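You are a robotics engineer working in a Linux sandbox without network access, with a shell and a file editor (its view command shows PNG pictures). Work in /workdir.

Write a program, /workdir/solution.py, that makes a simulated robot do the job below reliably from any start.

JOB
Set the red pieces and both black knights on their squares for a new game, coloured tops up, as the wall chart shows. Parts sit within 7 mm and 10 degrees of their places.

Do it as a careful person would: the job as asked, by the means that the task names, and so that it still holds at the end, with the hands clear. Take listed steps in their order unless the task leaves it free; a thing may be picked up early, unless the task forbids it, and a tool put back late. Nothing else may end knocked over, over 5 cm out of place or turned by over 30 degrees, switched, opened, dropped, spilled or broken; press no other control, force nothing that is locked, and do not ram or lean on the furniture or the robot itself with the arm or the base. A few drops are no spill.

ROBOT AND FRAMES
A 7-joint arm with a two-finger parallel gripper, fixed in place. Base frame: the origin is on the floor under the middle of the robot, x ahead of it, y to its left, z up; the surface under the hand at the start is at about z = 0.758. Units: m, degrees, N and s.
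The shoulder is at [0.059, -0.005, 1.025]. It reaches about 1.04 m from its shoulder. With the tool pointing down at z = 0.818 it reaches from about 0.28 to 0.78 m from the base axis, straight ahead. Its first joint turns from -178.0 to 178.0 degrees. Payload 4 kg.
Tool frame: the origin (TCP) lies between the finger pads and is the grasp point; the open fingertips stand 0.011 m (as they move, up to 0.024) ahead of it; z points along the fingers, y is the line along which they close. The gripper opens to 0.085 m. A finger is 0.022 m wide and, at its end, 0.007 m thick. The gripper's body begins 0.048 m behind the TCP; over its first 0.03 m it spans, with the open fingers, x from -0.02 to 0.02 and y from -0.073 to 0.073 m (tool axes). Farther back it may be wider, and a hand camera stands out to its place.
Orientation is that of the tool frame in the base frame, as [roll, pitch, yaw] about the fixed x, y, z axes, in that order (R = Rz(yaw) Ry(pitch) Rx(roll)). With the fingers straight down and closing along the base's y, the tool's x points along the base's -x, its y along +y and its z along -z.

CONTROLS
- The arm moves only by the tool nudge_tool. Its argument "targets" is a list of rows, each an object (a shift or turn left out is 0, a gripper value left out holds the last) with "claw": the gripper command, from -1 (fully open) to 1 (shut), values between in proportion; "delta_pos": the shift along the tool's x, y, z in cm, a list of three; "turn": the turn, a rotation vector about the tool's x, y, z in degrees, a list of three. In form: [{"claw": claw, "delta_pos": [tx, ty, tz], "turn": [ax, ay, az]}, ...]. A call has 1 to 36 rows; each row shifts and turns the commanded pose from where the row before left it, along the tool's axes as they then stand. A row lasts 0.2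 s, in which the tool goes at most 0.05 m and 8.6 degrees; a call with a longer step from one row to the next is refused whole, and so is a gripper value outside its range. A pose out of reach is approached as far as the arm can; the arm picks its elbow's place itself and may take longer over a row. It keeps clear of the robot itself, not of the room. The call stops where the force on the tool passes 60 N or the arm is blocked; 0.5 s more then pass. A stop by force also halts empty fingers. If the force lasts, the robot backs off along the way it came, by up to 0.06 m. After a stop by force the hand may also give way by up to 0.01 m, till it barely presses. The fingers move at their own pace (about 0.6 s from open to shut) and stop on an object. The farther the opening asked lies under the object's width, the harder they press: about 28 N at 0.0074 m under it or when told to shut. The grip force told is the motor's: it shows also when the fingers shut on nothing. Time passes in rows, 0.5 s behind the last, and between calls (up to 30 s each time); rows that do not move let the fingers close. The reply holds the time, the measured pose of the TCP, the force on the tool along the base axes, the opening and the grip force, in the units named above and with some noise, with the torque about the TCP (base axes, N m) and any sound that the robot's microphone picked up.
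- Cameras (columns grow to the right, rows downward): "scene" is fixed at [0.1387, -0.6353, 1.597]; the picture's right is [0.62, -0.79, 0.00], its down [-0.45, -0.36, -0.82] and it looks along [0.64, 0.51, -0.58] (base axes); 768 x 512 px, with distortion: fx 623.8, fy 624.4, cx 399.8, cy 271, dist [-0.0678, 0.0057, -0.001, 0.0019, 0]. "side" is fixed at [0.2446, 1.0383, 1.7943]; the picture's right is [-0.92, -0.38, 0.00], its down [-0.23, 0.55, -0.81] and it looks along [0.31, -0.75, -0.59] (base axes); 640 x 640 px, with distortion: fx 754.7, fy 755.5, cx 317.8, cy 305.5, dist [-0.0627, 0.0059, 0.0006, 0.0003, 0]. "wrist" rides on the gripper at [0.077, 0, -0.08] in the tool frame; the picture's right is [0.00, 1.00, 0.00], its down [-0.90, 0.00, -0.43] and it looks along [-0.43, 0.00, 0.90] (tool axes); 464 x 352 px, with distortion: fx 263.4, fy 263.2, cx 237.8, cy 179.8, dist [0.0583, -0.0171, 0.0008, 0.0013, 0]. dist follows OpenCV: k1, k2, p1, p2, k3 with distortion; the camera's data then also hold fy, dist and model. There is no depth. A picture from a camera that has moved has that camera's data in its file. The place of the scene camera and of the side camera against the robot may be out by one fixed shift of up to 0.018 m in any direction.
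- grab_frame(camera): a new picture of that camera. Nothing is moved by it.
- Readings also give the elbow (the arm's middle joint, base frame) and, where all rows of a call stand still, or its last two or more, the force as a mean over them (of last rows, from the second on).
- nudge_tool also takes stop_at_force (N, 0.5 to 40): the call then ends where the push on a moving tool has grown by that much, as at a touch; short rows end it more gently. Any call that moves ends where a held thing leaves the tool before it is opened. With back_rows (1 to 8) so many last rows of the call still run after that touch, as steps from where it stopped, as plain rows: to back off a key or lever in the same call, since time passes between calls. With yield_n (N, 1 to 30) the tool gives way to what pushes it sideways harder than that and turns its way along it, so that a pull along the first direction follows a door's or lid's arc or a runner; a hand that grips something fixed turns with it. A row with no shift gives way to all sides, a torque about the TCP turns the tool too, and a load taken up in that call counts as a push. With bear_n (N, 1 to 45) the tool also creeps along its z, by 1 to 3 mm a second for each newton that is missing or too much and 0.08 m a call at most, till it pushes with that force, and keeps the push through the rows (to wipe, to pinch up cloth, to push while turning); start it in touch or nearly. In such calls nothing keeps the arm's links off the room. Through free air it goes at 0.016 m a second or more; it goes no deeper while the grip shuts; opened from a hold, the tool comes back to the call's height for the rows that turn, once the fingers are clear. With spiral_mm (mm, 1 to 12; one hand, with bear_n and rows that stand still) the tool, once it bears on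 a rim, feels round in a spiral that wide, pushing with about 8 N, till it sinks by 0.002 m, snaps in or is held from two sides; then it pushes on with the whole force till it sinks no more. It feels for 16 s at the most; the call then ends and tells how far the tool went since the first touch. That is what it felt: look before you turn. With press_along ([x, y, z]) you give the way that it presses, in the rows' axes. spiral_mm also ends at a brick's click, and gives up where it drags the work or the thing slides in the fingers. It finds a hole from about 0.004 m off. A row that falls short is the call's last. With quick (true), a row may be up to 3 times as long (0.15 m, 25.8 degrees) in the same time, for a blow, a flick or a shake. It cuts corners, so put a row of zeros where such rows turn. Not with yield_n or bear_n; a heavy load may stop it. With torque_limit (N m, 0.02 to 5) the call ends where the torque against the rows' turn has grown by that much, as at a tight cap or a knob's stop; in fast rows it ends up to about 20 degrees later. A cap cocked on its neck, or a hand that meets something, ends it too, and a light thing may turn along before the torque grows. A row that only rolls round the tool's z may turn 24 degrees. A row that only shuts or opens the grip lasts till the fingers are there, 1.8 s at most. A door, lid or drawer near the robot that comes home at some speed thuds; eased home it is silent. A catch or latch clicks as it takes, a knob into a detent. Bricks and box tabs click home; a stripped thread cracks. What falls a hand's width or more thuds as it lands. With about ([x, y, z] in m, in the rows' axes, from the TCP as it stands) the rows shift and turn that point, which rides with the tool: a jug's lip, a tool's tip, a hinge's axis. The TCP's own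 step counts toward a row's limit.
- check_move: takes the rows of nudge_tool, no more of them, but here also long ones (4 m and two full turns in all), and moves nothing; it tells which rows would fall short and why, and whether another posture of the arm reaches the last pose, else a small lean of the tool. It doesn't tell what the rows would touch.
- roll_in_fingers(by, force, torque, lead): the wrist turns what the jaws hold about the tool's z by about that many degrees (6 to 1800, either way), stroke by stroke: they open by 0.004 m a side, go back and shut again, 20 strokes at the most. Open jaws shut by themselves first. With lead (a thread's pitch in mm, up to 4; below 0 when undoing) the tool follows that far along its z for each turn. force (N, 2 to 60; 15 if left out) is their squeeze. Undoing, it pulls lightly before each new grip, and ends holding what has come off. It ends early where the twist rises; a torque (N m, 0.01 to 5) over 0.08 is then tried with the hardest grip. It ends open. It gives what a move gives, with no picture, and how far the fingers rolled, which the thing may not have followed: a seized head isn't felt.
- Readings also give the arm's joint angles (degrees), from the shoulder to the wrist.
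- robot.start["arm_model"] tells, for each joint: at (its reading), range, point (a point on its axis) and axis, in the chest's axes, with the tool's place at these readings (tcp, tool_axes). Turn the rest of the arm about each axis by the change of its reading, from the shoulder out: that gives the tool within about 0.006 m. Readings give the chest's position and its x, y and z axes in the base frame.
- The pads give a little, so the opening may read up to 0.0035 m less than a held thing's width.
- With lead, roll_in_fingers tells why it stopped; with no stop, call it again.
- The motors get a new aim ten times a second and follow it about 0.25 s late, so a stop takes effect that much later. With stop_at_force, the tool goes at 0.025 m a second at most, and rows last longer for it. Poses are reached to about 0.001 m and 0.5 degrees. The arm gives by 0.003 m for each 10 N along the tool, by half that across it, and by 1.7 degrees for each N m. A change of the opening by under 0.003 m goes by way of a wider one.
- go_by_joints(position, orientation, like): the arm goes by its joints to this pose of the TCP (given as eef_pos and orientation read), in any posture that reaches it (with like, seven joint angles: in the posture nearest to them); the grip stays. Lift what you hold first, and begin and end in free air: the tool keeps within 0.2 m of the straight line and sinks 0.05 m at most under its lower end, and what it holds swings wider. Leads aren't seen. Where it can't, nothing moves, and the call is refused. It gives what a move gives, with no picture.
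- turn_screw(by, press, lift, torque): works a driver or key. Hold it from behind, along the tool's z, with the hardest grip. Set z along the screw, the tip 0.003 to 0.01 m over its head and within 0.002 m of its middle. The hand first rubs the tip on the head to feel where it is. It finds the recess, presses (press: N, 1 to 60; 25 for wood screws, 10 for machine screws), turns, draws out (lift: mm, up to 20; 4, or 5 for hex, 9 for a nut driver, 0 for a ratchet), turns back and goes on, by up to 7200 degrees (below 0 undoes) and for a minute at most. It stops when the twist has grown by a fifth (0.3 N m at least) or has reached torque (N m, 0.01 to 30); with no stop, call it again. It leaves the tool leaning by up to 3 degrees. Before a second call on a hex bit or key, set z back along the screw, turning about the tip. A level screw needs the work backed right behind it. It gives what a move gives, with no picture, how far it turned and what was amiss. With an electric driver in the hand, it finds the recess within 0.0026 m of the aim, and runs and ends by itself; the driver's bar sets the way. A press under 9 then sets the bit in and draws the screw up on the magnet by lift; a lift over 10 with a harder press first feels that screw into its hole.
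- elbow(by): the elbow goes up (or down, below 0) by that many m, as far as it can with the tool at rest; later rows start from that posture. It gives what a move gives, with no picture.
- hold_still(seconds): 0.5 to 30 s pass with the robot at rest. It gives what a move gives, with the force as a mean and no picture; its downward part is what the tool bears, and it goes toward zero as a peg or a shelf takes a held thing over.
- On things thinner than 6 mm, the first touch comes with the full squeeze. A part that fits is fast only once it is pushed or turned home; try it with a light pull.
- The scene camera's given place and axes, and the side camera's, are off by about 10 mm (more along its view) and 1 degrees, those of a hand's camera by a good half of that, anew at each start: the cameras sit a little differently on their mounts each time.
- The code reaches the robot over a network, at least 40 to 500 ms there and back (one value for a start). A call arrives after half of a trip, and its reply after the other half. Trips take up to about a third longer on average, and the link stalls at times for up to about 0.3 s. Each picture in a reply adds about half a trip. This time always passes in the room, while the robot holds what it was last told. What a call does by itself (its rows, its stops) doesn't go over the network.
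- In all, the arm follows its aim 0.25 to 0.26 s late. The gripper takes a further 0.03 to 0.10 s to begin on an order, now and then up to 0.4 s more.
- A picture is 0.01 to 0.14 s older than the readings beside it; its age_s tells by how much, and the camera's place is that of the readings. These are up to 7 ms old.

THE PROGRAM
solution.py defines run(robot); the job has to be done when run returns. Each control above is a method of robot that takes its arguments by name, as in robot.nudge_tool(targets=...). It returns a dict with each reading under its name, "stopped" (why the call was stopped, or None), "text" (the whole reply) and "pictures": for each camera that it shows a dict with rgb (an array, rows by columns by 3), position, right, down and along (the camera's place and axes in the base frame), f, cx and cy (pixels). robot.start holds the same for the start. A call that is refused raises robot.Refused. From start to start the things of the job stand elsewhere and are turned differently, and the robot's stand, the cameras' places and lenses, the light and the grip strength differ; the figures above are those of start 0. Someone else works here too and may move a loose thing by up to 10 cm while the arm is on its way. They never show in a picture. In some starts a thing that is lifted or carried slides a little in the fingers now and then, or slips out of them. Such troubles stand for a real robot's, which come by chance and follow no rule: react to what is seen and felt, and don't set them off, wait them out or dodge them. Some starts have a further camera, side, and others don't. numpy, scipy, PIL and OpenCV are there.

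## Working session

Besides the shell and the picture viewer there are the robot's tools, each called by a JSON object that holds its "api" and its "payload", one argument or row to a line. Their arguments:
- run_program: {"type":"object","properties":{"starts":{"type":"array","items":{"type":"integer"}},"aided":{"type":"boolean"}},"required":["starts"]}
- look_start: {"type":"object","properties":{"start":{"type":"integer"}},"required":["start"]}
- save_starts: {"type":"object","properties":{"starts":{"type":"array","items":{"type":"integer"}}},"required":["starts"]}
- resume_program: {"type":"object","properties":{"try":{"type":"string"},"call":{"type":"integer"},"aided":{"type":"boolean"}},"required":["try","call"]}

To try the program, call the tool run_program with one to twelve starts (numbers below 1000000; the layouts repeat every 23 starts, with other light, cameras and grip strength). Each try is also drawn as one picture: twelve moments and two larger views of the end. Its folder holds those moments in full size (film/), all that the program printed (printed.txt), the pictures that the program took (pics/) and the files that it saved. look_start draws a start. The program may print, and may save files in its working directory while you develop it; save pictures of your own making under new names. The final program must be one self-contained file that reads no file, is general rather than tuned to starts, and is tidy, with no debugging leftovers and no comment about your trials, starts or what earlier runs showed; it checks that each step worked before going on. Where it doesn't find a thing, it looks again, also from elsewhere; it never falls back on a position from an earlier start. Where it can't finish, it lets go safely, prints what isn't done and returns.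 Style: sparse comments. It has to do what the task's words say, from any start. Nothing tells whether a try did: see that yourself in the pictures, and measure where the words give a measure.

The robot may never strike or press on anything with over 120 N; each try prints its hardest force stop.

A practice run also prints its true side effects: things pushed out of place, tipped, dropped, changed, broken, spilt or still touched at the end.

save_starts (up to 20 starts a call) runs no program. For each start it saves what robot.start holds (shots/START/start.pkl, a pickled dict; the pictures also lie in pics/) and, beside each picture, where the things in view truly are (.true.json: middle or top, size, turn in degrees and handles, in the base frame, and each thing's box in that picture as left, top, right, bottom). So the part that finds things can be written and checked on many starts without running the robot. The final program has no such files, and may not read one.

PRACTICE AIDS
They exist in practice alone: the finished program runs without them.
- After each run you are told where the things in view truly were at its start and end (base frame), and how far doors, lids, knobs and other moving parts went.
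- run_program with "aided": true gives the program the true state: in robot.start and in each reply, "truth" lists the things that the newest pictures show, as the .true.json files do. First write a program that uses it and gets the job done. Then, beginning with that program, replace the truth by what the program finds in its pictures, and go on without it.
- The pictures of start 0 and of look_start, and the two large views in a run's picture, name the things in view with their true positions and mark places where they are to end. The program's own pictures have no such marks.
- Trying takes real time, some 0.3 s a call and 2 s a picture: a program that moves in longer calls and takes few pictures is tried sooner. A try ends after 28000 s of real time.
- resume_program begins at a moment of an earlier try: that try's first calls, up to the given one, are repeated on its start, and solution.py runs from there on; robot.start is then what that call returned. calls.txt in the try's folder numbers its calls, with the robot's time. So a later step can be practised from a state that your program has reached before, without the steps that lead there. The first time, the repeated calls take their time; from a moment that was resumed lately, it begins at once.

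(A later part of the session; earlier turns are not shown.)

```bash
cd /workdir && cat src/a_head.py src/b_kinds.py src/c_view.py
```

```text
"""Sets up the chess board as the wall chart shows, guided by the wrist camera.

Lengths are in metres and angles in radians. The board's frame has its origin on the fold,
x towards file A (away from the robot) and y towards rank 1 (black).
"""
from collections import Counter, namedtuple
from contextlib import suppress
from dataclasses import dataclass, replace
from itertools import product

import cv2
import numpy as np
from scipy.optimize import least_squares
from scipy.spatial.transform import Rotation

DEG = np.pi / 180
UP = np.array([0.0, 0.0, 1.0])

MAT_Z = 0.758
MAT_THICKNESS = 0.012
SQUARE = 0.028
FOLD = 0.0035
BOARD_HALF = 0.123
BOARD_THICKNESS = 0.019

SHOULDER = np.array([0.06, 0.0, 1.025])
UPPER_ARM, FOREARM, HAND = 0.421, 0.314, 0.31
TIP = 0.024
FINGER_HALF = 0.011
FULL_OPENING = 0.085
CAMERA = np.array([0.077, 0.0, -0.08])
CLEAR_SIGHT = np.array([-0.26, 0.0, 0.966])

# Aims on the board, with the hand's yaw and lean in degrees; unlike leans tell the camera's depth from the board's.
CALIBRATION_VIEWS = ((0.03, -0.05, 0, 20), (0.0, -0.05, 60, 0), (0.0, -0.05, 75, 40), (-0.04, -0.05, 0, -5),
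                     (0.0, -0.06, -50, 0), (-0.02, -0.06, -60, 35), (0.0, -0.14, 0, 15))
BOARD_SURVEY = ((0.08, 0.04), (-0.07, 0.04), (-0.07, -0.06), (0.08, -0.06))
SURVEY = ((0.07, 0.22), (-0.09, 0.22), (-0.07, 0.0), (0.08, 0.0), (0.08, -0.27), (-0.1, -0.27))

class Kind:
    """A prism with a coloured top; its faces are given as they point on the chart."""

    def __init__(self, name, height, faces, apothems, symmetry, hue, saturation):
        self.name, self.height, self.symmetry = name, height, symmetry * DEG
        self.hue, self.saturation = hue, saturation
        self.faces = np.array(faces) * DEG
        self.apothems = np.resize(apothems, len(faces))
        normals = heading(self.faces)[:, :2]
        self.corners = np.array([np.linalg.solve(normals[[k - 1, k]], self.apothems[[k - 1, k]])
                                 for k in range(len(faces))])
        self.radius = np.linalg.norm(self.corners, axis=1).max()
        # The axis's height and the width when it lies on a face.
        self.rest, self.girth = self.apothems[0], self.span(self.faces[0] + 90 * DEG)[0]

    def outside(self, points, yaw):
        """How far points (from the prism's axis) lie outside its walls."""
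        return (points[..., :2] @ heading(self.faces + yaw)[:, :2].T - self.apothems).max(-1)

    def span(self, angle):
        """The width along a direction, and how far the middle of that width is from the axis."""
        reach = self.corners @ heading(angle)[:2]
        return reach.max() - reach.min(), (reach.max() + reach.min()) / 2


def heading(angle):
    return np.stack([np.cos(angle), np.sin(angle), np.zeros_like(angle)], -1)


def bearing(vector):
    return np.arctan2(vector[1], vector[0])


def turn(vector):
    return Rotation.from_rotvec(vector).as_matrix()


def wrap(angle, period=2 * np.pi):
    return (angle + period / 2) % period - period / 2


def segment_distance(point, a, b):
    """How far a point is from the line between a and b, as seen from above."""
    point, along = (point - a)[:2], (b - a)[:2]
    return np.linalg.norm(point - along * np.clip(point @ along / max(along @ along, 1e-12), 0, 1))


PAWN = Kind("pawn", 0.0295, range(0, 360, 15), 0.0092, 15, (58, 90), (110, 255))
ROOK = Kind("rook", 0.035, range(0, 360, 90), 0.0095, 90, (91, 111), (120, 255))
KNIGHT = Kind("knight", 0.040, range(36, 360, 72), 0.0088, 72, (112, 134), (110, 255))
BISHOP = Kind("bishop", 0.040, range(0, 360, 45), (0.0092, 0.0105), 90, (22, 38), (100, 255))
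QUEEN = Kind("queen", 0.046, range(0, 360, 60), 0.0092, 60, (140, 171), (35, 160))
KING = Kind("king", 0.051, range(0, 360, 45), 0.0095, 45, (165, 177), (161, 255))
KINDS = (PAWN, ROOK, KNIGHT, BISHOP, QUEEN, KING)
BACK_RANK = (ROOK, KNIGHT, BISHOP, QUEEN, KING, BISHOP, KNIGHT, ROOK)


class View:
    """A picture with its camera; mount is the camera's shift and turn from its given place."""

    def __init__(self, picture, mount=np.zeros(6)):
        self.rgb = np.ascontiguousarray(picture["rgb"])
        self.hsv = cv2.cvtColor(cv2.GaussianBlur(self.rgb, (0, 0), 0.7), cv2.COLOR_RGB2HSV)
        given = Rotation.from_matrix(np.array([picture[k] for k in ("right", "down", "along")]).T)
        self.origin = np.array(picture["position"]) + given.apply(mount[:3])
        self.axes = given.as_matrix() @ turn(mount[3:])
        self.focal = np.array([picture["f"], picture.get("fy", picture["f"])])
        self.centre = np.array([picture["cx"], picture["cy"]])
        self.dist = np.array(picture.get("dist", np.zeros(5)), float)

    def project(self, points):
        local = (points - self.origin) @ self.axes
        x, y = np.moveaxis(np.clip(local[..., :2] / np.maximum(local[..., 2:], 1e-3), -2, 2), -1, 0)
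        k1, k2, p1, p2, k3 = self.dist
        r = x * x + y * y
        s = 1 + r * (k1 + r * (k2 + r * k3))
        bent = [x * s + 2 * p1 * x * y + p2 * (r + 2 * x * x), y * s + p1 * (r + 2 * y * y) + 2 * p2 * x * y]
        return np.stack(bent, -1) * self.focal + self.centre

    def rays(self, pixels):
        flat = ((pixels - self.centre) / self.focal).reshape(-1, 1, 2)
        flat = cv2.undistortPoints(flat, np.eye(3), self.dist)[:, 0]
        return np.c_[flat, np.ones(len(flat))] @ self.axes.T

    def meet(self, rays, point, normal=UP):
        return self.origin + rays * ((point - self.origin) @ normal / (rays @ normal))[..., None]

    def contains(self, pixels, border):
        return ((pixels >= border) & (pixels <= np.array(self.rgb.shape[1::-1]) - 1 - border)).all(-1)

    def colours(self, pixels):
        grid = np.atleast_2d(pixels).reshape(-1, pixels.shape[-2], 2).astype(np.float32)
        found = cv2.remap(self.rgb.astype(np.float32), grid, None, cv2.INTER_LINEAR)
        return found.reshape(*pixels.shape[:-1], 3)


class Board:
    def __init__(self, x, y, z, yaw):
        self.origin, self.yaw = np.array([x, y, z]), yaw
        self.axes = turn(UP * yaw)

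    def point(self, u, v):
        return self.origin + np.stack([u, v, np.zeros_like(u)], -1) @ self.axes.T

    def square(self, file, rank):
        """The middle of a square; file 0 is A."""
        return self.point((3.5 - file) * SQUARE, (4.5 - rank) * SQUARE + np.sign(4.5 - rank) * FOLD / 2)

    def crossings(self):
        """The inner corners of the red half."""
        u, v = np.meshgrid(np.arange(-3, 4) * SQUARE, -np.arange(1, 4) * SQUARE - FOLD / 2)
        return self.point(u.ravel(), v.ravel())

    def corners(self):
        return self.point(*BOARD_HALF * np.array([[1, 1, -1, -1], [1, -1, -1, 1]]))

    def outside(self, points):
        return np.abs((points - self.origin) @ self.axes)[..., :2].max(-1) - BOARD_HALF


def find_board(view):
    """Matches the squares' pattern in the picture as seen from above; None if it isn't there."""
    step, z = 0.002, MAT_Z + BOARD_THICKNESS
    xs, ys = np.arange(0.2, 1.15, step), np.arange(-0.7, 0.7, step)
    grid = np.stack(np.broadcast_arrays(xs[:, None], ys[None, :], z), -1)
    r, g, b = np.moveaxis(view.colours(view.project(grid)), -1, 0)
    dark = (r > 50) & (r > 1.5 * g) & (r > 1.5 * b)
    light = (g > 90) & (r > 0.92 * g) & (r < 1.3 * g)
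    signal = light.astype(np.float32) - dark
    x, y = np.meshgrid(*[np.arange(-80, 81) * step] * 2, indexing="ij")
    best = (0.0, None)
    for yaw in np.arange(-40, 41, 2) * DEG:
        u, v = x * np.cos(yaw) + y * np.sin(yaw), y * np.cos(yaw) - x * np.sin(yaw)
        v = v - np.sign(v) * FOLD / 2
        pattern = -np.sign(np.sin(np.pi * u / SQUARE) * np.sin(np.pi * v / SQUARE))
        pattern = (pattern * (np.maximum(abs(u), abs(v)) < 4 * SQUARE)).astype(np.float32)
        match = cv2.matchTemplate(signal, pattern, cv2.TM_CCORR) / np.abs(pattern).sum()
        i, j = np.unravel_index(match.argmax(), match.shape)
        if match[i, j] > best[0]:
            best = (match[i, j], Board(xs[i + 80], ys[j + 80], z, yaw))
    return best[1] if best[0] > 0.4 else None


def find_crossings(view, board):
    """The numbers and exact pixels of the board's crossings that the picture shows."""
    green = view.rgb[:, :, 1].astype(np.float32)
    saddle = np.array([[1, 1, 0], [-1, -1, 0], [1, -1, 0], [-1, 1, 0]]) @ board.axes.T * 0.005
    shifts = np.stack(np.meshgrid(*[np.arange(-0.012, 0.0121, 0.001)] * 2, [0.0]), -1).reshape(-1, 3)
    numbers, pixels = [], []
    for number, point in enumerate(board.crossings()):
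        tried = view.project(point + shifts[:, None] + saddle)
        a, b, c, d = view.colours(tried)[..., 1].T
        contrast = abs(a + b - c - d) / 2 - abs(a - b) - abs(c - d)
        good = contrast > max(0.8 * contrast.max(), 45)
        if not good.any() or shifts[good].std(0).max() > 0.004:
            continue
        guess = view.project(point + shifts[good].mean(0))
        if view.contains(guess, 9):
            exact = cv2.cornerSubPix(green, np.float32([[guess]]), (5, 5), (-1, -1), (3, 30, 0.01))[0, 0]
            if np.linalg.norm(exact - guess) < 3.5:
                numbers.append(number)
                pixels.append(exact)
    return np.array(numbers, int), np.reshape(pixels, (-1, 2))


def calibrate(pictures, board):
    """The wrist camera's mount and the board's place, and each picture's count of matching crossings."""
    x = np.r_[np.zeros(6), board.origin, board.yaw]
    scale = np.r_[[0.006] * 3, [0.012] * 3, 0.02, 0.02, 0.005, 0.02]
    start = x.copy()
    for _ in range(2):
        seen = [find_crossings(View(picture, x[:6]), Board(*x[6:])) for picture in pictures]

        def misses(x):
            points = Board(*x[6:]).crossings()
            return [View(picture, x[:6]).project(points[numbers]) - pixels
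                    for picture, (numbers, pixels) in zip(pictures, seen)]

        def residuals(x):
            return np.r_[np.concatenate(misses(x)).ravel(), 0.3 * (x - start) / scale]

        x = least_squares(residuals, x, loss="soft_l1", f_scale=0.4, x_scale=scale).x
    return x[:6], Board(*x[6:]), [int((np.linalg.norm(miss, axis=1) < 1).sum()) for miss in misses(x)]


Blob = namedtuple("Blob", "kind middle rays")
Cap = namedtuple("Cap", "centre yaw scale cover purity")


def colour_mask(view, kind, narrower=0):
    lowest, highest = (kind.hue[0], kind.saturation[0], 35), (kind.hue[1] - narrower, kind.saturation[1], 255)
    return cv2.morphologyEx(cv2.inRange(view.hsv, lowest, highest), cv2.MORPH_OPEN, np.ones((3, 3), np.uint8)) > 0


def blobs_in(view, kind, mask):
    contours, parents = cv2.findContours(mask.astype(np.uint8), cv2.RETR_CCOMP, cv2.CHAIN_APPROX_NONE)
    for number, contour in enumerate(contours):
        if parents[0, number, 3] < 0 and 30 <= cv2.contourArea(contour) < 6000:
            outline = sharpen(view, contour[:, 0].astype(float))
            yield Blob(kind, view.rays(outline.mean(0))[0], view.rays(outline))


def find_blobs(view):
    """Patches in the colours of the pieces' tops, each with the rays through its outline."""
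    blobs = []
    for kind in KINDS:
        mask = colour_mask(view, kind)
        # An upright top is brighter than its rim, and its colour is purer than that of what lies behind it.
        purity, brightness = view.hsv[:, :, 1] * mask, view.hsv[:, :, 2] * mask
        mask &= brightness > 0.7 * cv2.dilate(brightness, np.ones((7, 7), np.uint8))
        mask &= purity > 0.6 * cv2.dilate(cv2.erode(purity, np.ones((3, 3), np.uint8)), np.ones((9, 9), np.uint8))
        blobs += blobs_in(view, kind, mask)
    return blobs


def find_shaded_blobs(view, kind):
    """Patches that may be a fallen piece's top, which is dark and can be close in hue to a red wall."""
    return [blob for narrower in (0, 2, 4) for blob in blobs_in(view, kind, colour_mask(view, kind, narrower))]


def sharpen(view, contour):
    """Moves each point of an outline to where the colour has changed half way."""
    along = np.roll(contour, -2, 0) - np.roll(contour, 2, 0)
    outward = along[:, ::-1] * [-1, 1] / np.maximum(np.linalg.norm(along, axis=1, keepdims=True), 1e-6)
    steps = np.arange(-2.5, 3.6, 0.5)
    profile = view.colours(contour[:, None] + outward[:, None] * steps[:, None])
    change = profile[:, -1] - profile[:, 0]
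    share = np.einsum("nsc,nc->ns", profile - profile[:, :1], change) / np.maximum((change ** 2).sum(1), 1)[:, None]
    inside = 1 - np.clip((share - 0.2) / 0.6, 0, 1)
    return contour + outward * (steps[0] - 0.25 + 0.5 * inside.sum(1))[:, None]


def fit_outline(kind, points):
    """Fits a kind's outline to a closed line in a plane, which reflections may add to and other things cut.

    cover is the share of the outline that the line traces, purity the share of the line that does so.
    """
    along = np.roll(points, -3, 0) - np.roll(points, 3, 0)
    inward = along[:, ::-1] * [-1, 1] / np.maximum(np.linalg.norm(along, axis=1, keepdims=True), 1e-9)
    votes = points + inward * np.sign(((points.mean(0) - points) * inward).sum()) * kind.rest
    weights = np.exp(-((votes[:, None] - votes) ** 2).sum(-1) / 0.005 ** 2)
    centre = np.average(votes, 0, weights[weights.sum(1).argmax()])
    yaw = min(np.arange(0, kind.symmetry, 4 * DEG),
              key=lambda yaw: np.minimum(abs(kind.outside(points - centre, yaw)), 0.002).sum())
    scale = 1.0
    for spread in (1.5e-3, 1e-3, 7e-4, 5e-4, 4e-4, 4e-4, 4e-4, 4e-4):
        arms, normals = points - centre, heading(kind.faces + yaw)[:, :2]
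        beyond = arms @ normals.T - scale * kind.apothems
        face = beyond.argmax(1)
        miss, n = beyond.max(1), normals[face]
        slopes = np.c_[n, arms[:, 0] * n[:, 1] - arms[:, 1] * n[:, 0], kind.apothems[face]]
        weighted = slopes.T / (1 + (miss / spread / 2) ** 2) ** 2
        step = np.linalg.solve(weighted @ slopes + np.diag([1e-3, 1e-3, 1e-5, 1e-6]), weighted @ miss)
        centre, yaw, scale = centre + step[:2], yaw + step[2], scale + step[3]
    return Cap(centre, wrap(yaw, kind.symmetry), scale, *agreement(arms, miss, 7e-4))


def agreement(arms, miss, within):
    on = arms[abs(miss) < within]
    return len(np.unique(bearing(on.T) // (15 * DEG))) / 24, len(on) / len(arms)


def fit_fallen(view, blob, ground):
    """Fits the top of a piece that lies on a face; the yaw is the way that top points."""
    kind, outline = blob.kind, view.project(view.origin + blob.rays)
    first = view.meet(blob.middle, UP * (ground + kind.rest))
    shape = kind.corners @ turn(UP * kind.faces[0])[:2, :2]

    def place(x):
        return np.r_[x[:2], first[2]], np.array([-UP, heading(x[2] + 90 * DEG)])

    def misses(x):
        centre, axes = place(x)
        corners = view.project(centre + shape @ axes)
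        outward = (np.roll(corners, -1, 0) - corners)[:, ::-1] * [-1, 1]
        outward /= np.maximum(np.linalg.norm(outward, axis=1, keepdims=True), 1e-9)
        return ((outline[:, None] - corners) * outward).sum(-1).max(1)

    guess = min((np.r_[first[:2], yaw] for yaw in bearing(view.origin - first) + np.arange(-72, 73, 6) * DEG),
                key=lambda x: np.minimum(abs(misses(x)), 3).sum())
    x = least_squares(misses, guess, loss="cauchy", x_scale=[0.001, 0.001, 0.05], max_nfev=20).x
    centre, axes = place(x)
    arms = (view.meet(blob.rays, centre, heading(x[2])) - centre) @ axes.T
    return Cap(x[:2], wrap(x[2]), 1.0, *agreement(arms, misses(x), 1.0))


def is_bare_desk(view, point):
    """Whether the ground around a point is light wood rather than the dark mat."""
    pixels = view.project(point + 0.018 * heading(np.arange(24) * 15 * DEG))
    r, g, b = view.colours(pixels).T
    shown = view.contains(pixels, 1)
    return np.sum(shown & (g > 90) & (r > b + 12)) > max(shown.sum() / 2, 8)


def redness(view, piece):
    """From -1 to 1, how red rather than black the piece's wall looks; 0 if no wall shows."""
    towards = view.origin - piece.top
    if piece.lying:
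        around = heading(piece.yaw + 90 * DEG) * np.linspace(-0.004, 0.004, 5)[:, None] + UP * 0.004
    elif (np.hypot(*towards[:2]) - piece.kind.radius) / towards[2] ** 2 > 0.9:
        around = heading(bearing(towards) + np.linspace(-0.6, 0.6, 5)) * 0.009
    else:
        return 0.0
    pixels = view.project(piece.top + around - piece.axis * np.linspace(0.012, 0.022, 4)[:, None, None])
    r, g, b = np.moveaxis(view.colours(pixels), -1, 0)
    red, black = (r > 28) & (r > 2.8 * np.maximum(g, b)), (r < 45) & (r < 1.5 * np.maximum(g, b) + 3)
    return float(np.mean(red * 1.0 - black) * view.contains(pixels, 1).all())
```

```bash
cd /workdir && cat src/f_table.py src/e_arm.py
```

```text
@dataclass(eq=False)
class Slot:
    """Where a piece belongs. A preset's piece stands there already and is only put back if it is upset."""

    name: str
    kind: Kind
    red: bool
    foot: np.ndarray
    yaw: float
    preset: bool
    tries: int = 0


def make_slots(board):
    """From the far file to the near one, so that each piece finds room for the fingers beside it."""
    order = [(1, 1), (6, 1)]
    order += [(file, rank) for file in range(8) for rank in ((7, 8) if file in (3, 4) else (8, 7))]
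    presets = [square for square in product(range(8), (1, 2)) if square not in order]
    return [Slot("ABCDEFGH"[file] + str(rank), PAWN if rank in (2, 7) else BACK_RANK[file], rank > 4,
                 board.square(file, rank), board.yaw, (file, rank) in presets) for file, rank in order + presets]


class Table:
    """What is known of the pieces. places are spots on the mat where pieces have stood."""

    def __init__(self, board):
        self.board, self.floor, self.slots = board, board.origin[2] - BOARD_THICKNESS, make_slots(board)
        self.pieces, self.places, self.lost_at, self.looks = [], [], {}, 0

    def on_board(self, point):
        return self.board.outside(point) < 0

    def on_red_side(self, point):
        return (point - self.board.origin) @ self.board.axes[:, 1] < 0

    def nearest(self, point, within):
        near = [p for p in self.pieces if not p.lying and np.linalg.norm((p.foot - point)[:2]) < within]
        return min(near, key=lambda p: np.linalg.norm((p.foot - point)[:2]), default=None)

    def occupant(self, slot):
        piece = self.nearest(slot.foot, SQUARE / 2)
        return piece if piece and piece.kind is slot.kind and piece.red == slot.red else None

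    def is_done(self, slot, shift=0.0045, twist=7 * DEG):
        piece = self.occupant(slot)
        if piece is None or slot.preset:
            return piece is not None
        return np.linalg.norm(piece.foot - slot.foot) < shift and (
            slot.kind is PAWN or abs(wrap(piece.yaw - slot.yaw, slot.kind.symmetry)) < twist)

    def spares(self, slot):
        """The standing pieces that could fill a slot, the farthest from the robot first."""
        if self.occupant(slot):
            return [self.occupant(slot)]
        taken = [self.occupant(other) for other in self.slots]
        return sorted((p for p in self.pieces if p.kind is slot.kind and p.red == slot.red
                       and not p.lying and p not in taken), key=lambda p: -np.hypot(*p.foot[:2]))

    def missing(self):
        """The kinds and colours of the pieces whose whereabouts aren't known, with their counts."""
        return Counter((s.kind, s.red) for s in self.slots) - Counter((p.kind, p.red) for p in self.pieces)

    def free_spots(self, near, without=None):
        spots = self.places + [self.board.square(file, rank) for file in range(8) for rank in (4, 5)]
        spots = [spot for spot in spots if all(p.gap_to(spot) > 0.03 for p in self.pieces if p is not without)]
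        return sorted(spots, key=lambda spot: np.linalg.norm(spot - near))

    def bounds(self):
        points = [*self.board.corners(), *self.places, *(p.foot for p in self.pieces)]
        return np.min(points, 0), np.max(points, 0)

    def shadows(self, without=None):
        def box(low, high, border):
            (x0, y0), (x1, y1) = low[:2] - border, high[:2] + border
            return np.array([[x0, y0], [x1, y0], [x1, y1], [x0, y1]])

        floors = [(box(*self.bounds(), 0.09), self.floor)]
        if without and without.ground < self.floor - 0.005:
            floors.append((box(without.middle, without.middle, 0.05), without.ground))
        things = [p.shadow() for p in self.pieces if p is not without]
        return floors + sorted(things + [(self.board.corners()[:, :2], self.board.origin[2])], key=lambda s: s[1])

    def forget(self, piece):
        self.pieces = [p for p in self.pieces if p is not piece]
        self.lost_at[piece.kind] = piece.foot

    def add(self, piece):
        """Notes a piece; until its wall is seen, its colour is that of the one missing, or else of its side."""
        colours = [red for kind, red in self.missing() if kind is piece.kind]
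        red = colours[0] if len(colours) == 1 else self.on_red_side(piece.foot)
        piece.votes = 0.25 if red else -0.25
        self.pieces.append(piece)
        if piece.foot[2] == self.floor:
            self.places.append(piece.foot)

    def grounds(self, view, blob, height):
        """The levels of the board, the mat or the desk that a blob may be that high above."""
        for ground in (self.board.origin[2], self.floor):
            below = view.meet(blob.middle, UP * (ground + height)) - UP * height
            if self.on_board(below) == (ground > self.floor):
                off_mat = self.board.outside(below) > 0.04 and is_bare_desk(view, below)
                yield ground - MAT_THICKNESS if off_mat else ground

    def standing(self, view, blob):
        """The upright piece whose top a blob is, with the fit; None if it is no such top."""
        for ground in self.grounds(view, blob, blob.kind.height):
            cap = fit_outline(blob.kind, view.meet(blob.rays, UP * (ground + blob.kind.height))[:, :2])
            if 0.96 < cap.scale < 1.08 and cap.cover >= 0.5:
                return Piece(blob.kind, np.r_[cap.centre, ground], cap.yaw), cap
        return None

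    def update(self, view, blobs, clear_rows):
        """Takes in the standing pieces of a picture in which nothing hides the upper clear_rows."""
        self.looks += 1
        for found, cap in filter(None, (self.standing(view, blob) for blob in blobs)):
            whole = cap.cover >= 0.85 and cap.purity >= 0.5
            piece = self.nearest(found.foot, 0.012 if whole else 0.004)
            if piece is None or piece.kind is not found.kind:
                if not whole or cap.purity < 0.8:
                    continue
                self.pieces = [p for p in self.pieces if p.gap_to(found.foot) > 0.003]
                piece = found
                self.add(piece)
            doubt = 0.025 * np.sum((found.top - view.origin) ** 2)
            moved = np.linalg.norm(found.foot - piece.foot) > doubt + piece.doubt + 0.001
            turned = abs(wrap(found.yaw - piece.yaw, piece.kind.symmetry)) > 8 * DEG
            if whole and (doubt < max(1.5 * piece.doubt, 0.0012) or moved or turned):
                piece.foot, piece.yaw, piece.doubt = found.foot, found.yaw, doubt
            if not self.on_board(piece.foot):
                piece.votes += redness(view, piece)
            piece.seen = self.looks
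        for piece in [p for p in self.pieces if p.seen < self.looks and self.must_show(view, p, clear_rows)]:
            dbg("gone", piece.kind.name, piece.foot * 1000)  #DBG
            self.forget(piece)

    def fallen(self, view, blob, colours):
        """The lying piece of one of these colours whose top a blob may be, with how well that fits, or None."""
        kind, upright = blob.kind, [p for p in self.pieces if not p.lying]
        if any(p.gap_to(view.meet(blob.middle, p.top)) < 0 for p in upright):
            return None
        for ground in self.grounds(view, blob, kind.rest):
            cap = fit_fallen(view, blob, ground)
            foot = np.r_[cap.centre, ground + kind.rest] - heading(cap.yaw) * kind.height
            piece = Piece(kind, foot, cap.yaw, lying=True)
            towards = view.origin - piece.top
            facing = towards @ piece.axis > 0.24 * np.linalg.norm(towards)
            if facing and all(piece.gap_to(p.foot) > 0.004 for p in upright):
                wall = max(redness(view, piece) * (1 if red else -1) for red in colours)
                return piece, (cap.cover + cap.purity) / 2 + 0.15 * wall
        return None

    def update_fallen(self, view):
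        """Takes in the lying pieces of the latest picture, as far as such are known or pieces are missing."""
        wanted = set(self.missing()) | {(p.kind, p.red) for p in self.pieces if p.lying}
        for kind in KINDS:
            colours = [red for red in (True, False) if (kind, red) in wanted]
            blobs = find_shaded_blobs(view, kind) if colours else []
            fits = filter(None, (self.fallen(view, blob, colours) for blob in blobs))
            for found, quality in sorted(fits, key=lambda fit: -fit[1]):
                known = (p for p in self.pieces if p.lying and p.kind is kind and p.gap_to(found.top) < 0.006)
                piece = next(known, None)
                if piece is None and quality > 0.85 and any(kind is other for other, _ in self.missing()):
                    piece = found
                    self.add(piece)
                    dbg("fallen", kind.name, found.middle * 1000, round(found.yaw / DEG), round(quality, 2))  #DBG
                if piece and quality > 0.7 and piece.seen < self.looks:
                    piece.foot, piece.yaw, piece.seen = found.foot, found.yaw, self.looks
                    piece.votes += redness(view, piece) * (len(colours) > 1)

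    def must_show(self, view, piece, clear_rows):
        """Whether the picture would have to show a standing piece's whole top."""
        outline, z = piece.shadow()
        pixels = view.project(np.c_[outline, np.full(len(outline), z)])
        if piece.lying or not view.contains(pixels, 5).all() or pixels[:, 1].max() > clear_rows:
            return False
        for other in self.pieces:
            if other.top[2] > z + 0.002:
                passing = view.meet(piece.top - view.origin, other.top)
                if segment_distance(other.top, piece.top, passing) < 0.002 + other.kind.radius + piece.kind.radius:
                    return False
        return True


class Mishap(Exception):
    """A step didn't go as planned."""


class Arm:
    def __init__(self, robot):
        self.robot, self.opening = robot, FULL_OPENING
        self.read(robot.start)
        self.adopt_reading()

    def read(self, reply):
        self.reply, self.width = reply, reply["width"]
        self.position = np.array(reply["eef_pos"])
        self.axes = Rotation.from_euler("xyz", reply["orientation"], degrees=True).as_matrix()

    def adopt_reading(self):
        lean = np.arctan2(self.axes[2, 0], -self.axes[2, 2])
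        self.pose = Pose(self.position, np.arctan2(self.axes[0, 1], -self.axes[1, 1]), lean)
        self.command = self.position, self.axes

    def is_wound(self):
        _, _, swivel, _, roll, bend, _ = self.reply["joint angles"]
        return abs(swivel) > 70 or abs(roll) > 90 or bend < 5

    def unwind(self):
        """Takes up the posture with the camera on the far side, where the wrist can turn both ways."""
        for side in (0.0, 0.15, -0.15):
            pose = Pose(np.array([0.5, side, 1.0]), 0.0, 10 * DEG)
            angles = Rotation.from_matrix(pose.axes).as_euler("xyz", degrees=True)
            try:
                self.read(self.robot.go_by_joints(position=pose.position.tolist(), orientation=angles.tolist(),
                                                  like=[0, 15, 0, 98, 0, 57, 0]))
            except self.robot.Refused:
                continue
            self.adopt_reading()
            if np.linalg.norm(self.position - pose.position) < 0.02:
                return
        raise Mishap("the arm didn't reach its working posture")

    def line(self, start, end, step):
        count = int(max(np.linalg.norm(end.position - start.position) / step,
                        np.hypot(end.yaw - start.yaw, end.lean - start.lean) / (7 * DEG))) + 1
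        return [Pose(*(a + (b - a) * k / count for a, b in zip(start, end))) for k in range(1, count + 1)]

    def follow(self, poses, **options):
        """One row for each pose; returns why the robot stopped, if it did."""
        for first in range(0, len(poses), 36):
            (position, axes), rows = self.command, []
            for pose in poses[first:first + 36]:
                rotation = Rotation.from_matrix(axes.T @ pose.axes).as_rotvec(degrees=True)
                rows.append({"claw": float(np.clip(1 - 2 * self.opening / FULL_OPENING, -1, 1)),
                             "delta_pos": (100 * (pose.position - position) @ axes).round(4).tolist(),
                             "turn": rotation.round(4).tolist()})
                position, axes = pose.position, pose.axes
            try:
                self.read(self.robot.nudge_tool(targets=rows, **options))
            except self.robot.Refused as refusal:
                self.adopt_reading()
                raise Mishap(f"a move was refused: {refusal}")
            miss, twist = self.position - position, Rotation.from_matrix(axes.T @ self.axes).as_rotvec()
            dbg("   rows", len(rows), "miss", miss * 1000, twist / DEG, "w", self.width, "j", self.reply["joint angles"], self.reply["stopped"] or "", [self.reply[k] for k in self.reply if "reach" in k or "sound" in k or "hear" in k] or "")  #DBG
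            if self.reply["stopped"] or np.linalg.norm(miss) > 0.008 or np.linalg.norm(twist) > 3 * DEG:
                self.adopt_reading()
                return self.reply["stopped"] or "the arm fell short"
            # The hand ends a little off the commanded pose, so a reading corrects that only in part.
            trust = 0.3 if np.linalg.norm(miss) < 0.0025 else 0.8
            self.pose, self.command = pose, (position + trust * miss, axes @ turn(0.3 * twist))
        return None

    def move(self, *legs):
        """Goes through (pose, step per row) legs, resting at each corner and at the end."""
        poses = [self.pose]
        for pose, step in legs:
            poses += self.line(poses[-1], pose, step) + [pose]
        stop = self.follow(poses[1:] + poses[-1:])
        if stop:
            raise Mishap(stop)

    def settle(self, within):
        """Corrects the pose just reached until it is that near to the one asked for."""
        for _ in range(3):
            if np.linalg.norm(self.position - self.pose.position) < within:
                return
            self.command = (self.command[0] + self.position) / 2, self.command[1]
            self.move((self.pose, 0.005))

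    def rest(self, rows=2):
        self.follow([self.pose] * rows)

    def set_opening(self, opening):
        self.opening = opening
        self.rest(4)

    def descend(self, pose, feel=0.0):
        """Goes down to a pose, and by feel beyond it, until it meets something; tells whether it did."""
        near = pose.shifted(UP * (0.007 if feel else 0.004))
        poses = self.line(self.pose, near, 0.005) if self.pose.position[2] > near.position[2] else [self.pose]
        poses += self.line(poses[-1], pose.shifted(-UP * feel), 0.0011 if feel else 0.0021)
        stop = self.follow(poses + poses[-1:], stop_at_force=3.5)
        if stop and "force" not in stop:
            raise Mishap(stop)
        return bool(stop)
```

```bash
cd /workdir && cat src/g_job.py
```

```text
def viewpoint(point, distance, yaw=None, lean=20 * DEG):
    """A pose that shows the point just ahead of the fingers, with their tips well above it."""
    if yaw is None:
        yaw = bearing(point - SHOULDER)
    poses = []
    for tried in np.arange(-15, 41, 5) * DEG:
        axes = Pose(point, yaw, tried).axes
        sight, tips = axes @ CLEAR_SIGHT, axes @ ([0, 0, TIP] - CAMERA)
        away = max(distance, (tips[2] - 0.075) / sight[2])
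        poses.append(Pose(point - axes @ CAMERA - away * sight, yaw, tried))
    return min(poses, key=lambda pose: min(pose.strain(), 99) + 3 * abs(pose.lean - lean))


class Job:
    def __init__(self, robot):
        self.robot, self.arm = robot, Arm(robot)
        self.mount, self.table = np.zeros(6), None
        self.held = self.grip = None
        self.raisings, self.given_up = Counter(), Counter()

    # Seeing

    def picture(self):
        return self.robot.grab_frame(camera="wrist")["pictures"]["wrist"]

    def locate_board(self):
        pictures = self.robot.start.get("pictures", {})
        guesses = (find_board(View(pictures[name])) for name in ("scene", "side") if name in pictures)
        guess = next((board.origin for board in guesses if board), None)
        sweep = [np.array([x, y, MAT_Z]) for x in (0.68, 0.5) for y in (0.0, 0.25, -0.25, 0.45, -0.45)]
        for point in sweep if guess is None else [guess] + sweep:
            try:
                self.arm.move((viewpoint(point, 0.3), 0.04))
                board = find_board(View(self.picture()))
                if board and self.calibrate(board):
                    return
            except Mishap as mishap:
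                print(f"looking for the board: {mishap}")
                self.arm.move((self.arm.pose.shifted(UP * 0.05), 0.02))
                self.arm.unwind()
        raise Mishap("the board wasn't found")

    def calibrate(self, board):
        """Views the board from several sides, which gives both its place and the camera's true mount."""
        pictures = []
        for u, v, yaw, lean in CALIBRATION_VIEWS:
            self.arm.move((viewpoint(board.point(u, v), 0.2, board.yaw + yaw * DEG, lean * DEG), 0.04))
            pictures.append(self.picture())
        mount, board, counts = calibrate(pictures, board)
        dbg("calibration", mount[:3] * 1000, mount[3:] / DEG, board.origin * 1000, round(board.yaw / DEG, 2), counts)  #DBG
        if sum(count >= 10 for count in counts) < len(counts) - 1:
            return False
        self.mount, self.table = mount, Table(board)
        return True

    def look(self):
        """Takes a picture into the table; returns the view and the blobs that may be the held piece's top."""
        view, arm = View(self.picture(), self.mount), self.arm
        blobs = find_blobs(view)
        in_hand = [blob for blob in blobs if self.held and self.is_in_hand(view, blob)]
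        clear_rows = 0 if self.held else view.project(arm.position + arm.axes @ [FINGER_HALF, 0, TIP])[1] - 8
        self.table.update(view, [blob for blob in blobs if all(blob is not own for own in in_hand)], clear_rows)
        return view, in_hand

    def is_in_hand(self, view, blob):
        centre = view.meet(blob.middle, self.arm.position, self.arm.axes[:, 0])
        _, across, ahead = (centre - self.arm.position) @ self.arm.axes
        return blob.kind is self.held.kind and abs(across) < 0.006 and -0.025 < ahead < 0.06

    def look_at(self, point, distance=0.19, lean=20 * DEG):
        pose = viewpoint(point, distance, lean=lean)
        if pose.strain() < np.inf:
            self.arm.opening = FULL_OPENING
            self.travel(pose)
        return self.look()[0]

    def survey(self, spots):
        for u, v in spots:
            self.look_at(self.table.board.point(u, v), 0.26)
        dbg("survey", len(self.table.pieces), [(k.name, r, n) for (k, r), n in self.table.missing().items()])  #DBG

    def search(self):
        """Looks for the missing pieces, standing or fallen: around where they were lost, then all over."""
        table = self.table
        low, high = table.bounds()
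        ring = [np.zeros(3), *0.11 * heading(np.arange(6) * 60 * DEG)]
        near = [(kind, place + offset) for kind, place in table.lost_at.items() for offset in ring]
        grid = [(None, np.array([x, y, table.floor])) for x in np.linspace(low[0], high[0], 4)
                for y in np.arange(low[1] - 0.05, high[1] + 0.1, 0.1)]
        for kind, point in near + grid:
            if any(kind in (None, wanted) for wanted, _ in table.missing() - self.given_up):
                dbg("search", point * 1000, [(k.name, r, n) for (k, r), n in table.missing().items()])  #DBG
                table.update_fallen(self.look_at(np.clip(point, low - 0.06, high + [0.03, 0.06, 0]), 0.21))
        self.given_up = table.missing()

    def face(self, piece, side):
        """Looks at a lying piece's top; towards the robot the camera is brought by leaning the hand."""
        way, outward = heading(piece.yaw + side), heading(bearing(piece.top - SHOULDER))
        back = max(-way @ outward, 0)
        view = self.look_at(piece.top + 0.11 * (way + 0.8 * back * outward), lean=(20 + 15 * back) * DEG)
        self.table.update_fallen(view)

    def confirm(self, piece):
        for side in (0, 25, -25, 50, -50) if piece.lying else (0,):
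            if piece.lying:
                self.face(piece, side * DEG)
            else:
                self.look_at(piece.top)
            if piece.seen == self.table.looks:
                return
        self.table.forget(piece)
        raise Mishap(f"the {piece.kind.name} is no longer where it was")

    # Moving

    def safe_level(self, start, end):
        """The height at which the hand and its load pass over what stands between two poses."""
        table, upright = self.table, self.held and not self.held.lying
        tops = [p.top[2] for p in table.pieces if segment_distance(p.foot, start.position, end.position) < 0.075]
        top = max(tops + [table.board.origin[2]]) if upright else table.board.origin[2] + KING.height
        load = self.grip.place.position[2] - self.grip.goal.ground if self.held else 0
        return top + 0.012 + max(load, TIP + 0.003)

    def hover(self, pose):
        return pose.shifted(UP * max(self.safe_level(pose, pose) - pose.position[2], 0))

    def travel(self, pose):
        """Up, across and down; a steep lean is only taken up or left above its own end."""
        start = self.arm.pose
        level = self.safe_level(start, pose)
        above = [end.shifted(UP * max(level - end.position[2], 0)) for end in (start, pose)]
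        eased = [end._replace(lean=20 * DEG) if end.lean > 45 * DEG else end for end in above]
        across = 0.024 if self.held else 0.04
        legs, last = [], start
        for end, step in zip([above[0], *eased, above[1], pose], (0.012, across, across, across, 0.015)):
            if np.linalg.norm(end.position - last.position) > 0.0005 or end[1:] != last[1:]:
                legs.append((end, step))
                last = end
        self.arm.move(*legs)

    def rise(self):
        self.arm.move((self.arm.pose.shifted(UP * 0.022), 0.006))
        self.arm.move((self.hover(self.arm.pose), 0.012))

    def last_look(self, piece, pose):
        """Checks from just above a standing piece that it is still there and free; returns the corrected pose."""
        arm, table, planned = self.arm, self.table, replace(piece)
        if arm.descend(pose.shifted(UP * (piece.top[2] + 0.02 + TIP - pose.position[2]))):
            raise Mishap("the fingers met something on their way down")
        arm.settle(0.002)
        self.look()
        shift, twist = piece.foot - planned.foot, wrap(piece.yaw - planned.yaw, piece.kind.symmetry)
        dbg("  hover shift", shift * 1000, round(twist / DEG, 1), piece.seen == table.looks)  #DBG
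        if piece.seen < table.looks:
            table.forget(piece)
        if piece.seen < table.looks or np.linalg.norm(shift) > 0.003 or abs(twist) > 8 * DEG:
            raise Mishap(f"the {piece.kind.name} is no longer where it was")
        if not Relief(table.shadows(piece), 0).admits_hand(pose.shifted(shift), arm.opening):
            raise Mishap(f"something now stands too close to the {piece.kind.name}")
        return pose.shifted(shift)

    def pick(self, piece, grip):
        arm = self.arm
        arm.opening = grip.width + 2 * grip.gap
        self.travel(self.hover(grip.pick))
        if arm.descend(grip.pick if piece.lying else self.last_look(piece, grip.pick)):
            raise Mishap("the fingers met something on their way down")
        arm.settle(0.0017)
        arm.set_opening(grip.width - 0.009)
        dbg("  gripped", arm.width, "of", round(grip.width, 4), arm.reply["finger_force"])  #DBG
        self.table.forget(piece)
        if not -0.0045 < arm.width - grip.width < 0.003:
            arm.set_opening(grip.width + 2 * grip.gap)
            raise Mishap(f"the fingers didn't close on the {piece.kind.name}")
        self.held, self.grip = piece, grip

    def held_miss(self, goal):
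        """How far the top of the held piece, which touches down, is beside the goal's."""
        view, blobs = self.look()
        caps = [fit_outline(goal.kind, view.meet(blob.rays, goal.top)[:, :2]) for blob in blobs]
        cap = max(caps, key=lambda cap: cap.cover, default=None)
        if cap: dbg("  down", (cap.centre - goal.foot[:2]) * 1000, round(cap.scale, 3), round(cap.cover, 2))  #DBG
        if cap is None or cap.cover < 0.55:
            return np.zeros(3)
        if cap.scale > 1.09:
            raise Mishap(f"the {goal.kind.name} came down on something")
        return np.r_[cap.centre - goal.foot[:2], 0]

    def place(self):
        """Sets the held piece down by touch, makes up for its slide in the fingers, lets go and looks."""
        arm, table, grip = self.arm, self.table, self.grip
        goal, pose, name = grip.goal, grip.place, grip.goal.kind.name
        release = grip.width + 2 * grip.release_gap
        self.travel(self.hover(pose))
        self.look()
        relief = Relief(table.shadows(), 0)
        if not (relief.admits_piece(goal) and relief.admits_hand(pose, release)):
            raise Mishap(f"something is in the way of the {name}")
        arm.settle(0.0015)
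        for attempt in range(3):
            if not arm.descend(pose, feel=0.008):
                raise Mishap(f"the {name} didn't touch down")
            dbg("  touch dz", round((arm.position[2] - pose.position[2]) * 1000, 1))  #DBG
            arm.rest()
            if not self.still_holds():
                raise Mishap(f"the {name} slipped out")
            miss = np.zeros(3) if self.held.lying else self.held_miss(goal)
            pose = pose._replace(position=np.r_[(arm.pose.position - miss)[:2], pose.position[2]])
            if np.linalg.norm(miss) < 0.0016 or attempt == 2 or not relief.admits_hand(pose, release):
                break
            raised = arm.pose.shifted(UP * 0.004)
            arm.move((raised, 0.003), (raised.shifted(-miss), 0.002))
        piece, was_lying = replace(goal, foot=goal.foot + miss, votes=self.held.votes), self.held.lying
        arm.set_opening(release)
        self.held = None
        table.pieces.append(piece)
        self.rise()
        if not was_lying:
            self.look()
        if piece.seen < table.looks:
            self.confirm(piece)
        dbg("  after", (piece.foot - goal.foot) * 1000, round(wrap(piece.yaw - goal.yaw, goal.kind.symmetry) / DEG, 1), piece.seen == table.looks)  #DBG

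    def still_holds(self):
        if self.held and self.arm.width < self.grip.width - 0.005:
            self.table.lost_at[self.held.kind] = np.r_[self.arm.position[:2], self.table.floor]
            self.held = None
        return self.held is not None

    def put_down(self):
        """Sets what is held on a free spot or, failing that, on what lies straight below."""
        table, grip = self.table, self.grip
        for spot in table.free_spots(self.arm.position)[:3]:
            shift = spot - np.r_[grip.goal.middle[:2], grip.goal.ground]
            goal = replace(grip.goal, foot=grip.goal.foot + shift)
            self.grip = grip._replace(place=grip.place.shifted(shift), goal=goal)
            if self.grip.place.working_strain() < np.inf and self.still_holds():
                try:
                    return self.place()
                except Mishap as mishap:
                    print(mishap)
        if self.still_holds():
            self.arm.descend(self.arm.pose.shifted(UP * (table.floor - self.arm.position[2])))
            self.arm.set_opening(grip.width + 0.006)
            self.held = None

    def recover(self):
        self.arm.rest()
        if self.still_holds():
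            self.put_down()
        self.rise()
        if self.arm.is_wound():
            self.arm.move((self.arm.pose.shifted(UP * 0.08), 0.02))
            self.arm.unwind()

    # Deciding

    def transfer(self, piece, grip):
        if grip:
            dbg(f"  plan {piece.foot * 1000} score {grip.cost:.1f} depth {piece.top[2] - (grip.pick.position + TIP * grip.pick.axes[:, 2])[2]:.3f} lean {grip.pick.lean / DEG:.0f} yaw {grip.pick.yaw / DEG:.0f}>{grip.place.yaw / DEG:.0f} gaps {grip.gap} {grip.release_gap} goal {grip.goal.foot * 1000} {grip.goal.yaw / DEG:.0f} {grip.goal.lying} {grip.place.lean / DEG:.0f}")  #DBG
            self.pick(piece, grip)
            self.place()
        return grip is not None

    def set_aside(self, piece):
        self.confirm(piece)
        goals = [Goal(Piece(piece.kind, spot, yaw), 0) for spot in self.table.free_spots(piece.foot)[:4]
                 for yaw in np.arange(0, piece.kind.symmetry, 30 * DEG)]
        return bool(goals) and self.transfer(piece, plan_grip(piece, goals, self.table.shadows(piece)))

    def make_room(self, piece, centre):
        """Sets one of the pieces around a point aside."""
        table = self.table
        fixed = [piece] + [table.occupant(slot) for slot in table.slots if slot.preset]
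        neighbours = [p for p in table.pieces if p not in fixed and not p.lying and p.gap_to(centre) < 0.1]
        if not any(self.set_aside(p) for p in sorted(neighbours, key=lambda p: p.gap_to(centre))[:8]):
            raise Mishap("the fingers find no room")

    def raise_up(self, piece):
        table = self.table
        dbg("== raise", piece.kind.name, self.arm.reply["time_s"])  #DBG
        self.confirm(piece)
        spots = table.free_spots(piece.foot, piece)
        if not (spots and self.transfer(piece, Raising(piece.kind, spots, table.shadows(piece)).plan(piece))):
            self.make_room(piece, piece.middle)

    def fill(self, slot):
        """One step towards a filled slot: the piece itself is set there, or room is made for that."""
        table = self.table
        dbg("==", slot.name, self.arm.reply["time_s"])  #DBG
        if any(p.doubt > 0.0015 for p in table.pieces if p.gap_to(slot.foot) < 0.03):
            self.look_at(slot.foot + UP * slot.kind.height)
        spares = table.spares(slot)
        for other in table.pieces:
            if other not in spares[:1] and other.gap_to(slot.foot) < 0.009 and not other.lying:
                return self.set_aside(other)
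        for piece in spares:
            self.confirm(piece)
            if piece.red != slot.red or table.is_done(slot):
                return
            if self.transfer(piece, plan_grip(piece, goals_near(slot.kind, slot.foot, slot.yaw), table.shadows(piece))):
                return
        for piece in spares[:1]:
            crowded = any(p.gap_to(piece.foot) < 0.028 for p in table.pieces if p is not piece)
            if not (crowded and self.set_aside(piece)):
                self.make_room(piece, piece.foot if crowded else slot.foot)

    def attempt(self, name, step, *arguments):
        try:
            step(*arguments)
        except Mishap as mishap:
            print(f"{name}: {mishap}")
            spot = np.r_[self.arm.position[:2], self.table.floor]
            self.recover()
            self.look_at(spot, 0.26)

    def gather(self):
        """Finds what is missing and stands up what has fallen."""
        while True:
            self.attempt("search", self.search)
            fallen = [p for p in self.table.pieces if p.lying and self.raisings[p.kind] < 6]
            if not fallen:
                return
            piece = min(fallen, key=lambda p: self.raisings[p.kind])
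            self.raisings[piece.kind] += 1
            self.attempt(f"fallen {piece.kind.name}", self.raise_up, piece)

    def work(self):
        self.arm.unwind()
        self.locate_board()
        table = self.table
        self.attempt("survey", self.survey, SURVEY)
        for _ in range(3):
            self.gather()
            for slot in table.slots:
                while not table.is_done(slot) and table.spares(slot) and slot.tries < 8:
                    slot.tries += 1
                    self.attempt(slot.name, self.fill, slot)
                    self.gather()
            self.attempt("survey", self.survey, BOARD_SURVEY)
            if all(table.is_done(slot) for slot in table.slots):
                return
            self.given_up.clear()
            self.raisings.clear()

    def report(self):
        slots = self.table.slots if self.table else []
        undone = [f"{s.kind.name} on {s.name}" for s in slots if not self.table.is_done(s, 0.0065, 9.5 * DEG)]
        if slots and not undone:
            print("All pieces stand on their squares.")
        else:
            print("Not done:", ", ".join(undone) or "no piece was set")


def run(robot):
    job = Job(robot)
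    try:
        job.work()
    except Exception as fault:
        print(f"Stopping: {fault}")
        import traceback; dbg(traceback.format_exc())  #DBG
        with suppress(Mishap):
            if job.table:
                job.recover()
    job.report()
```

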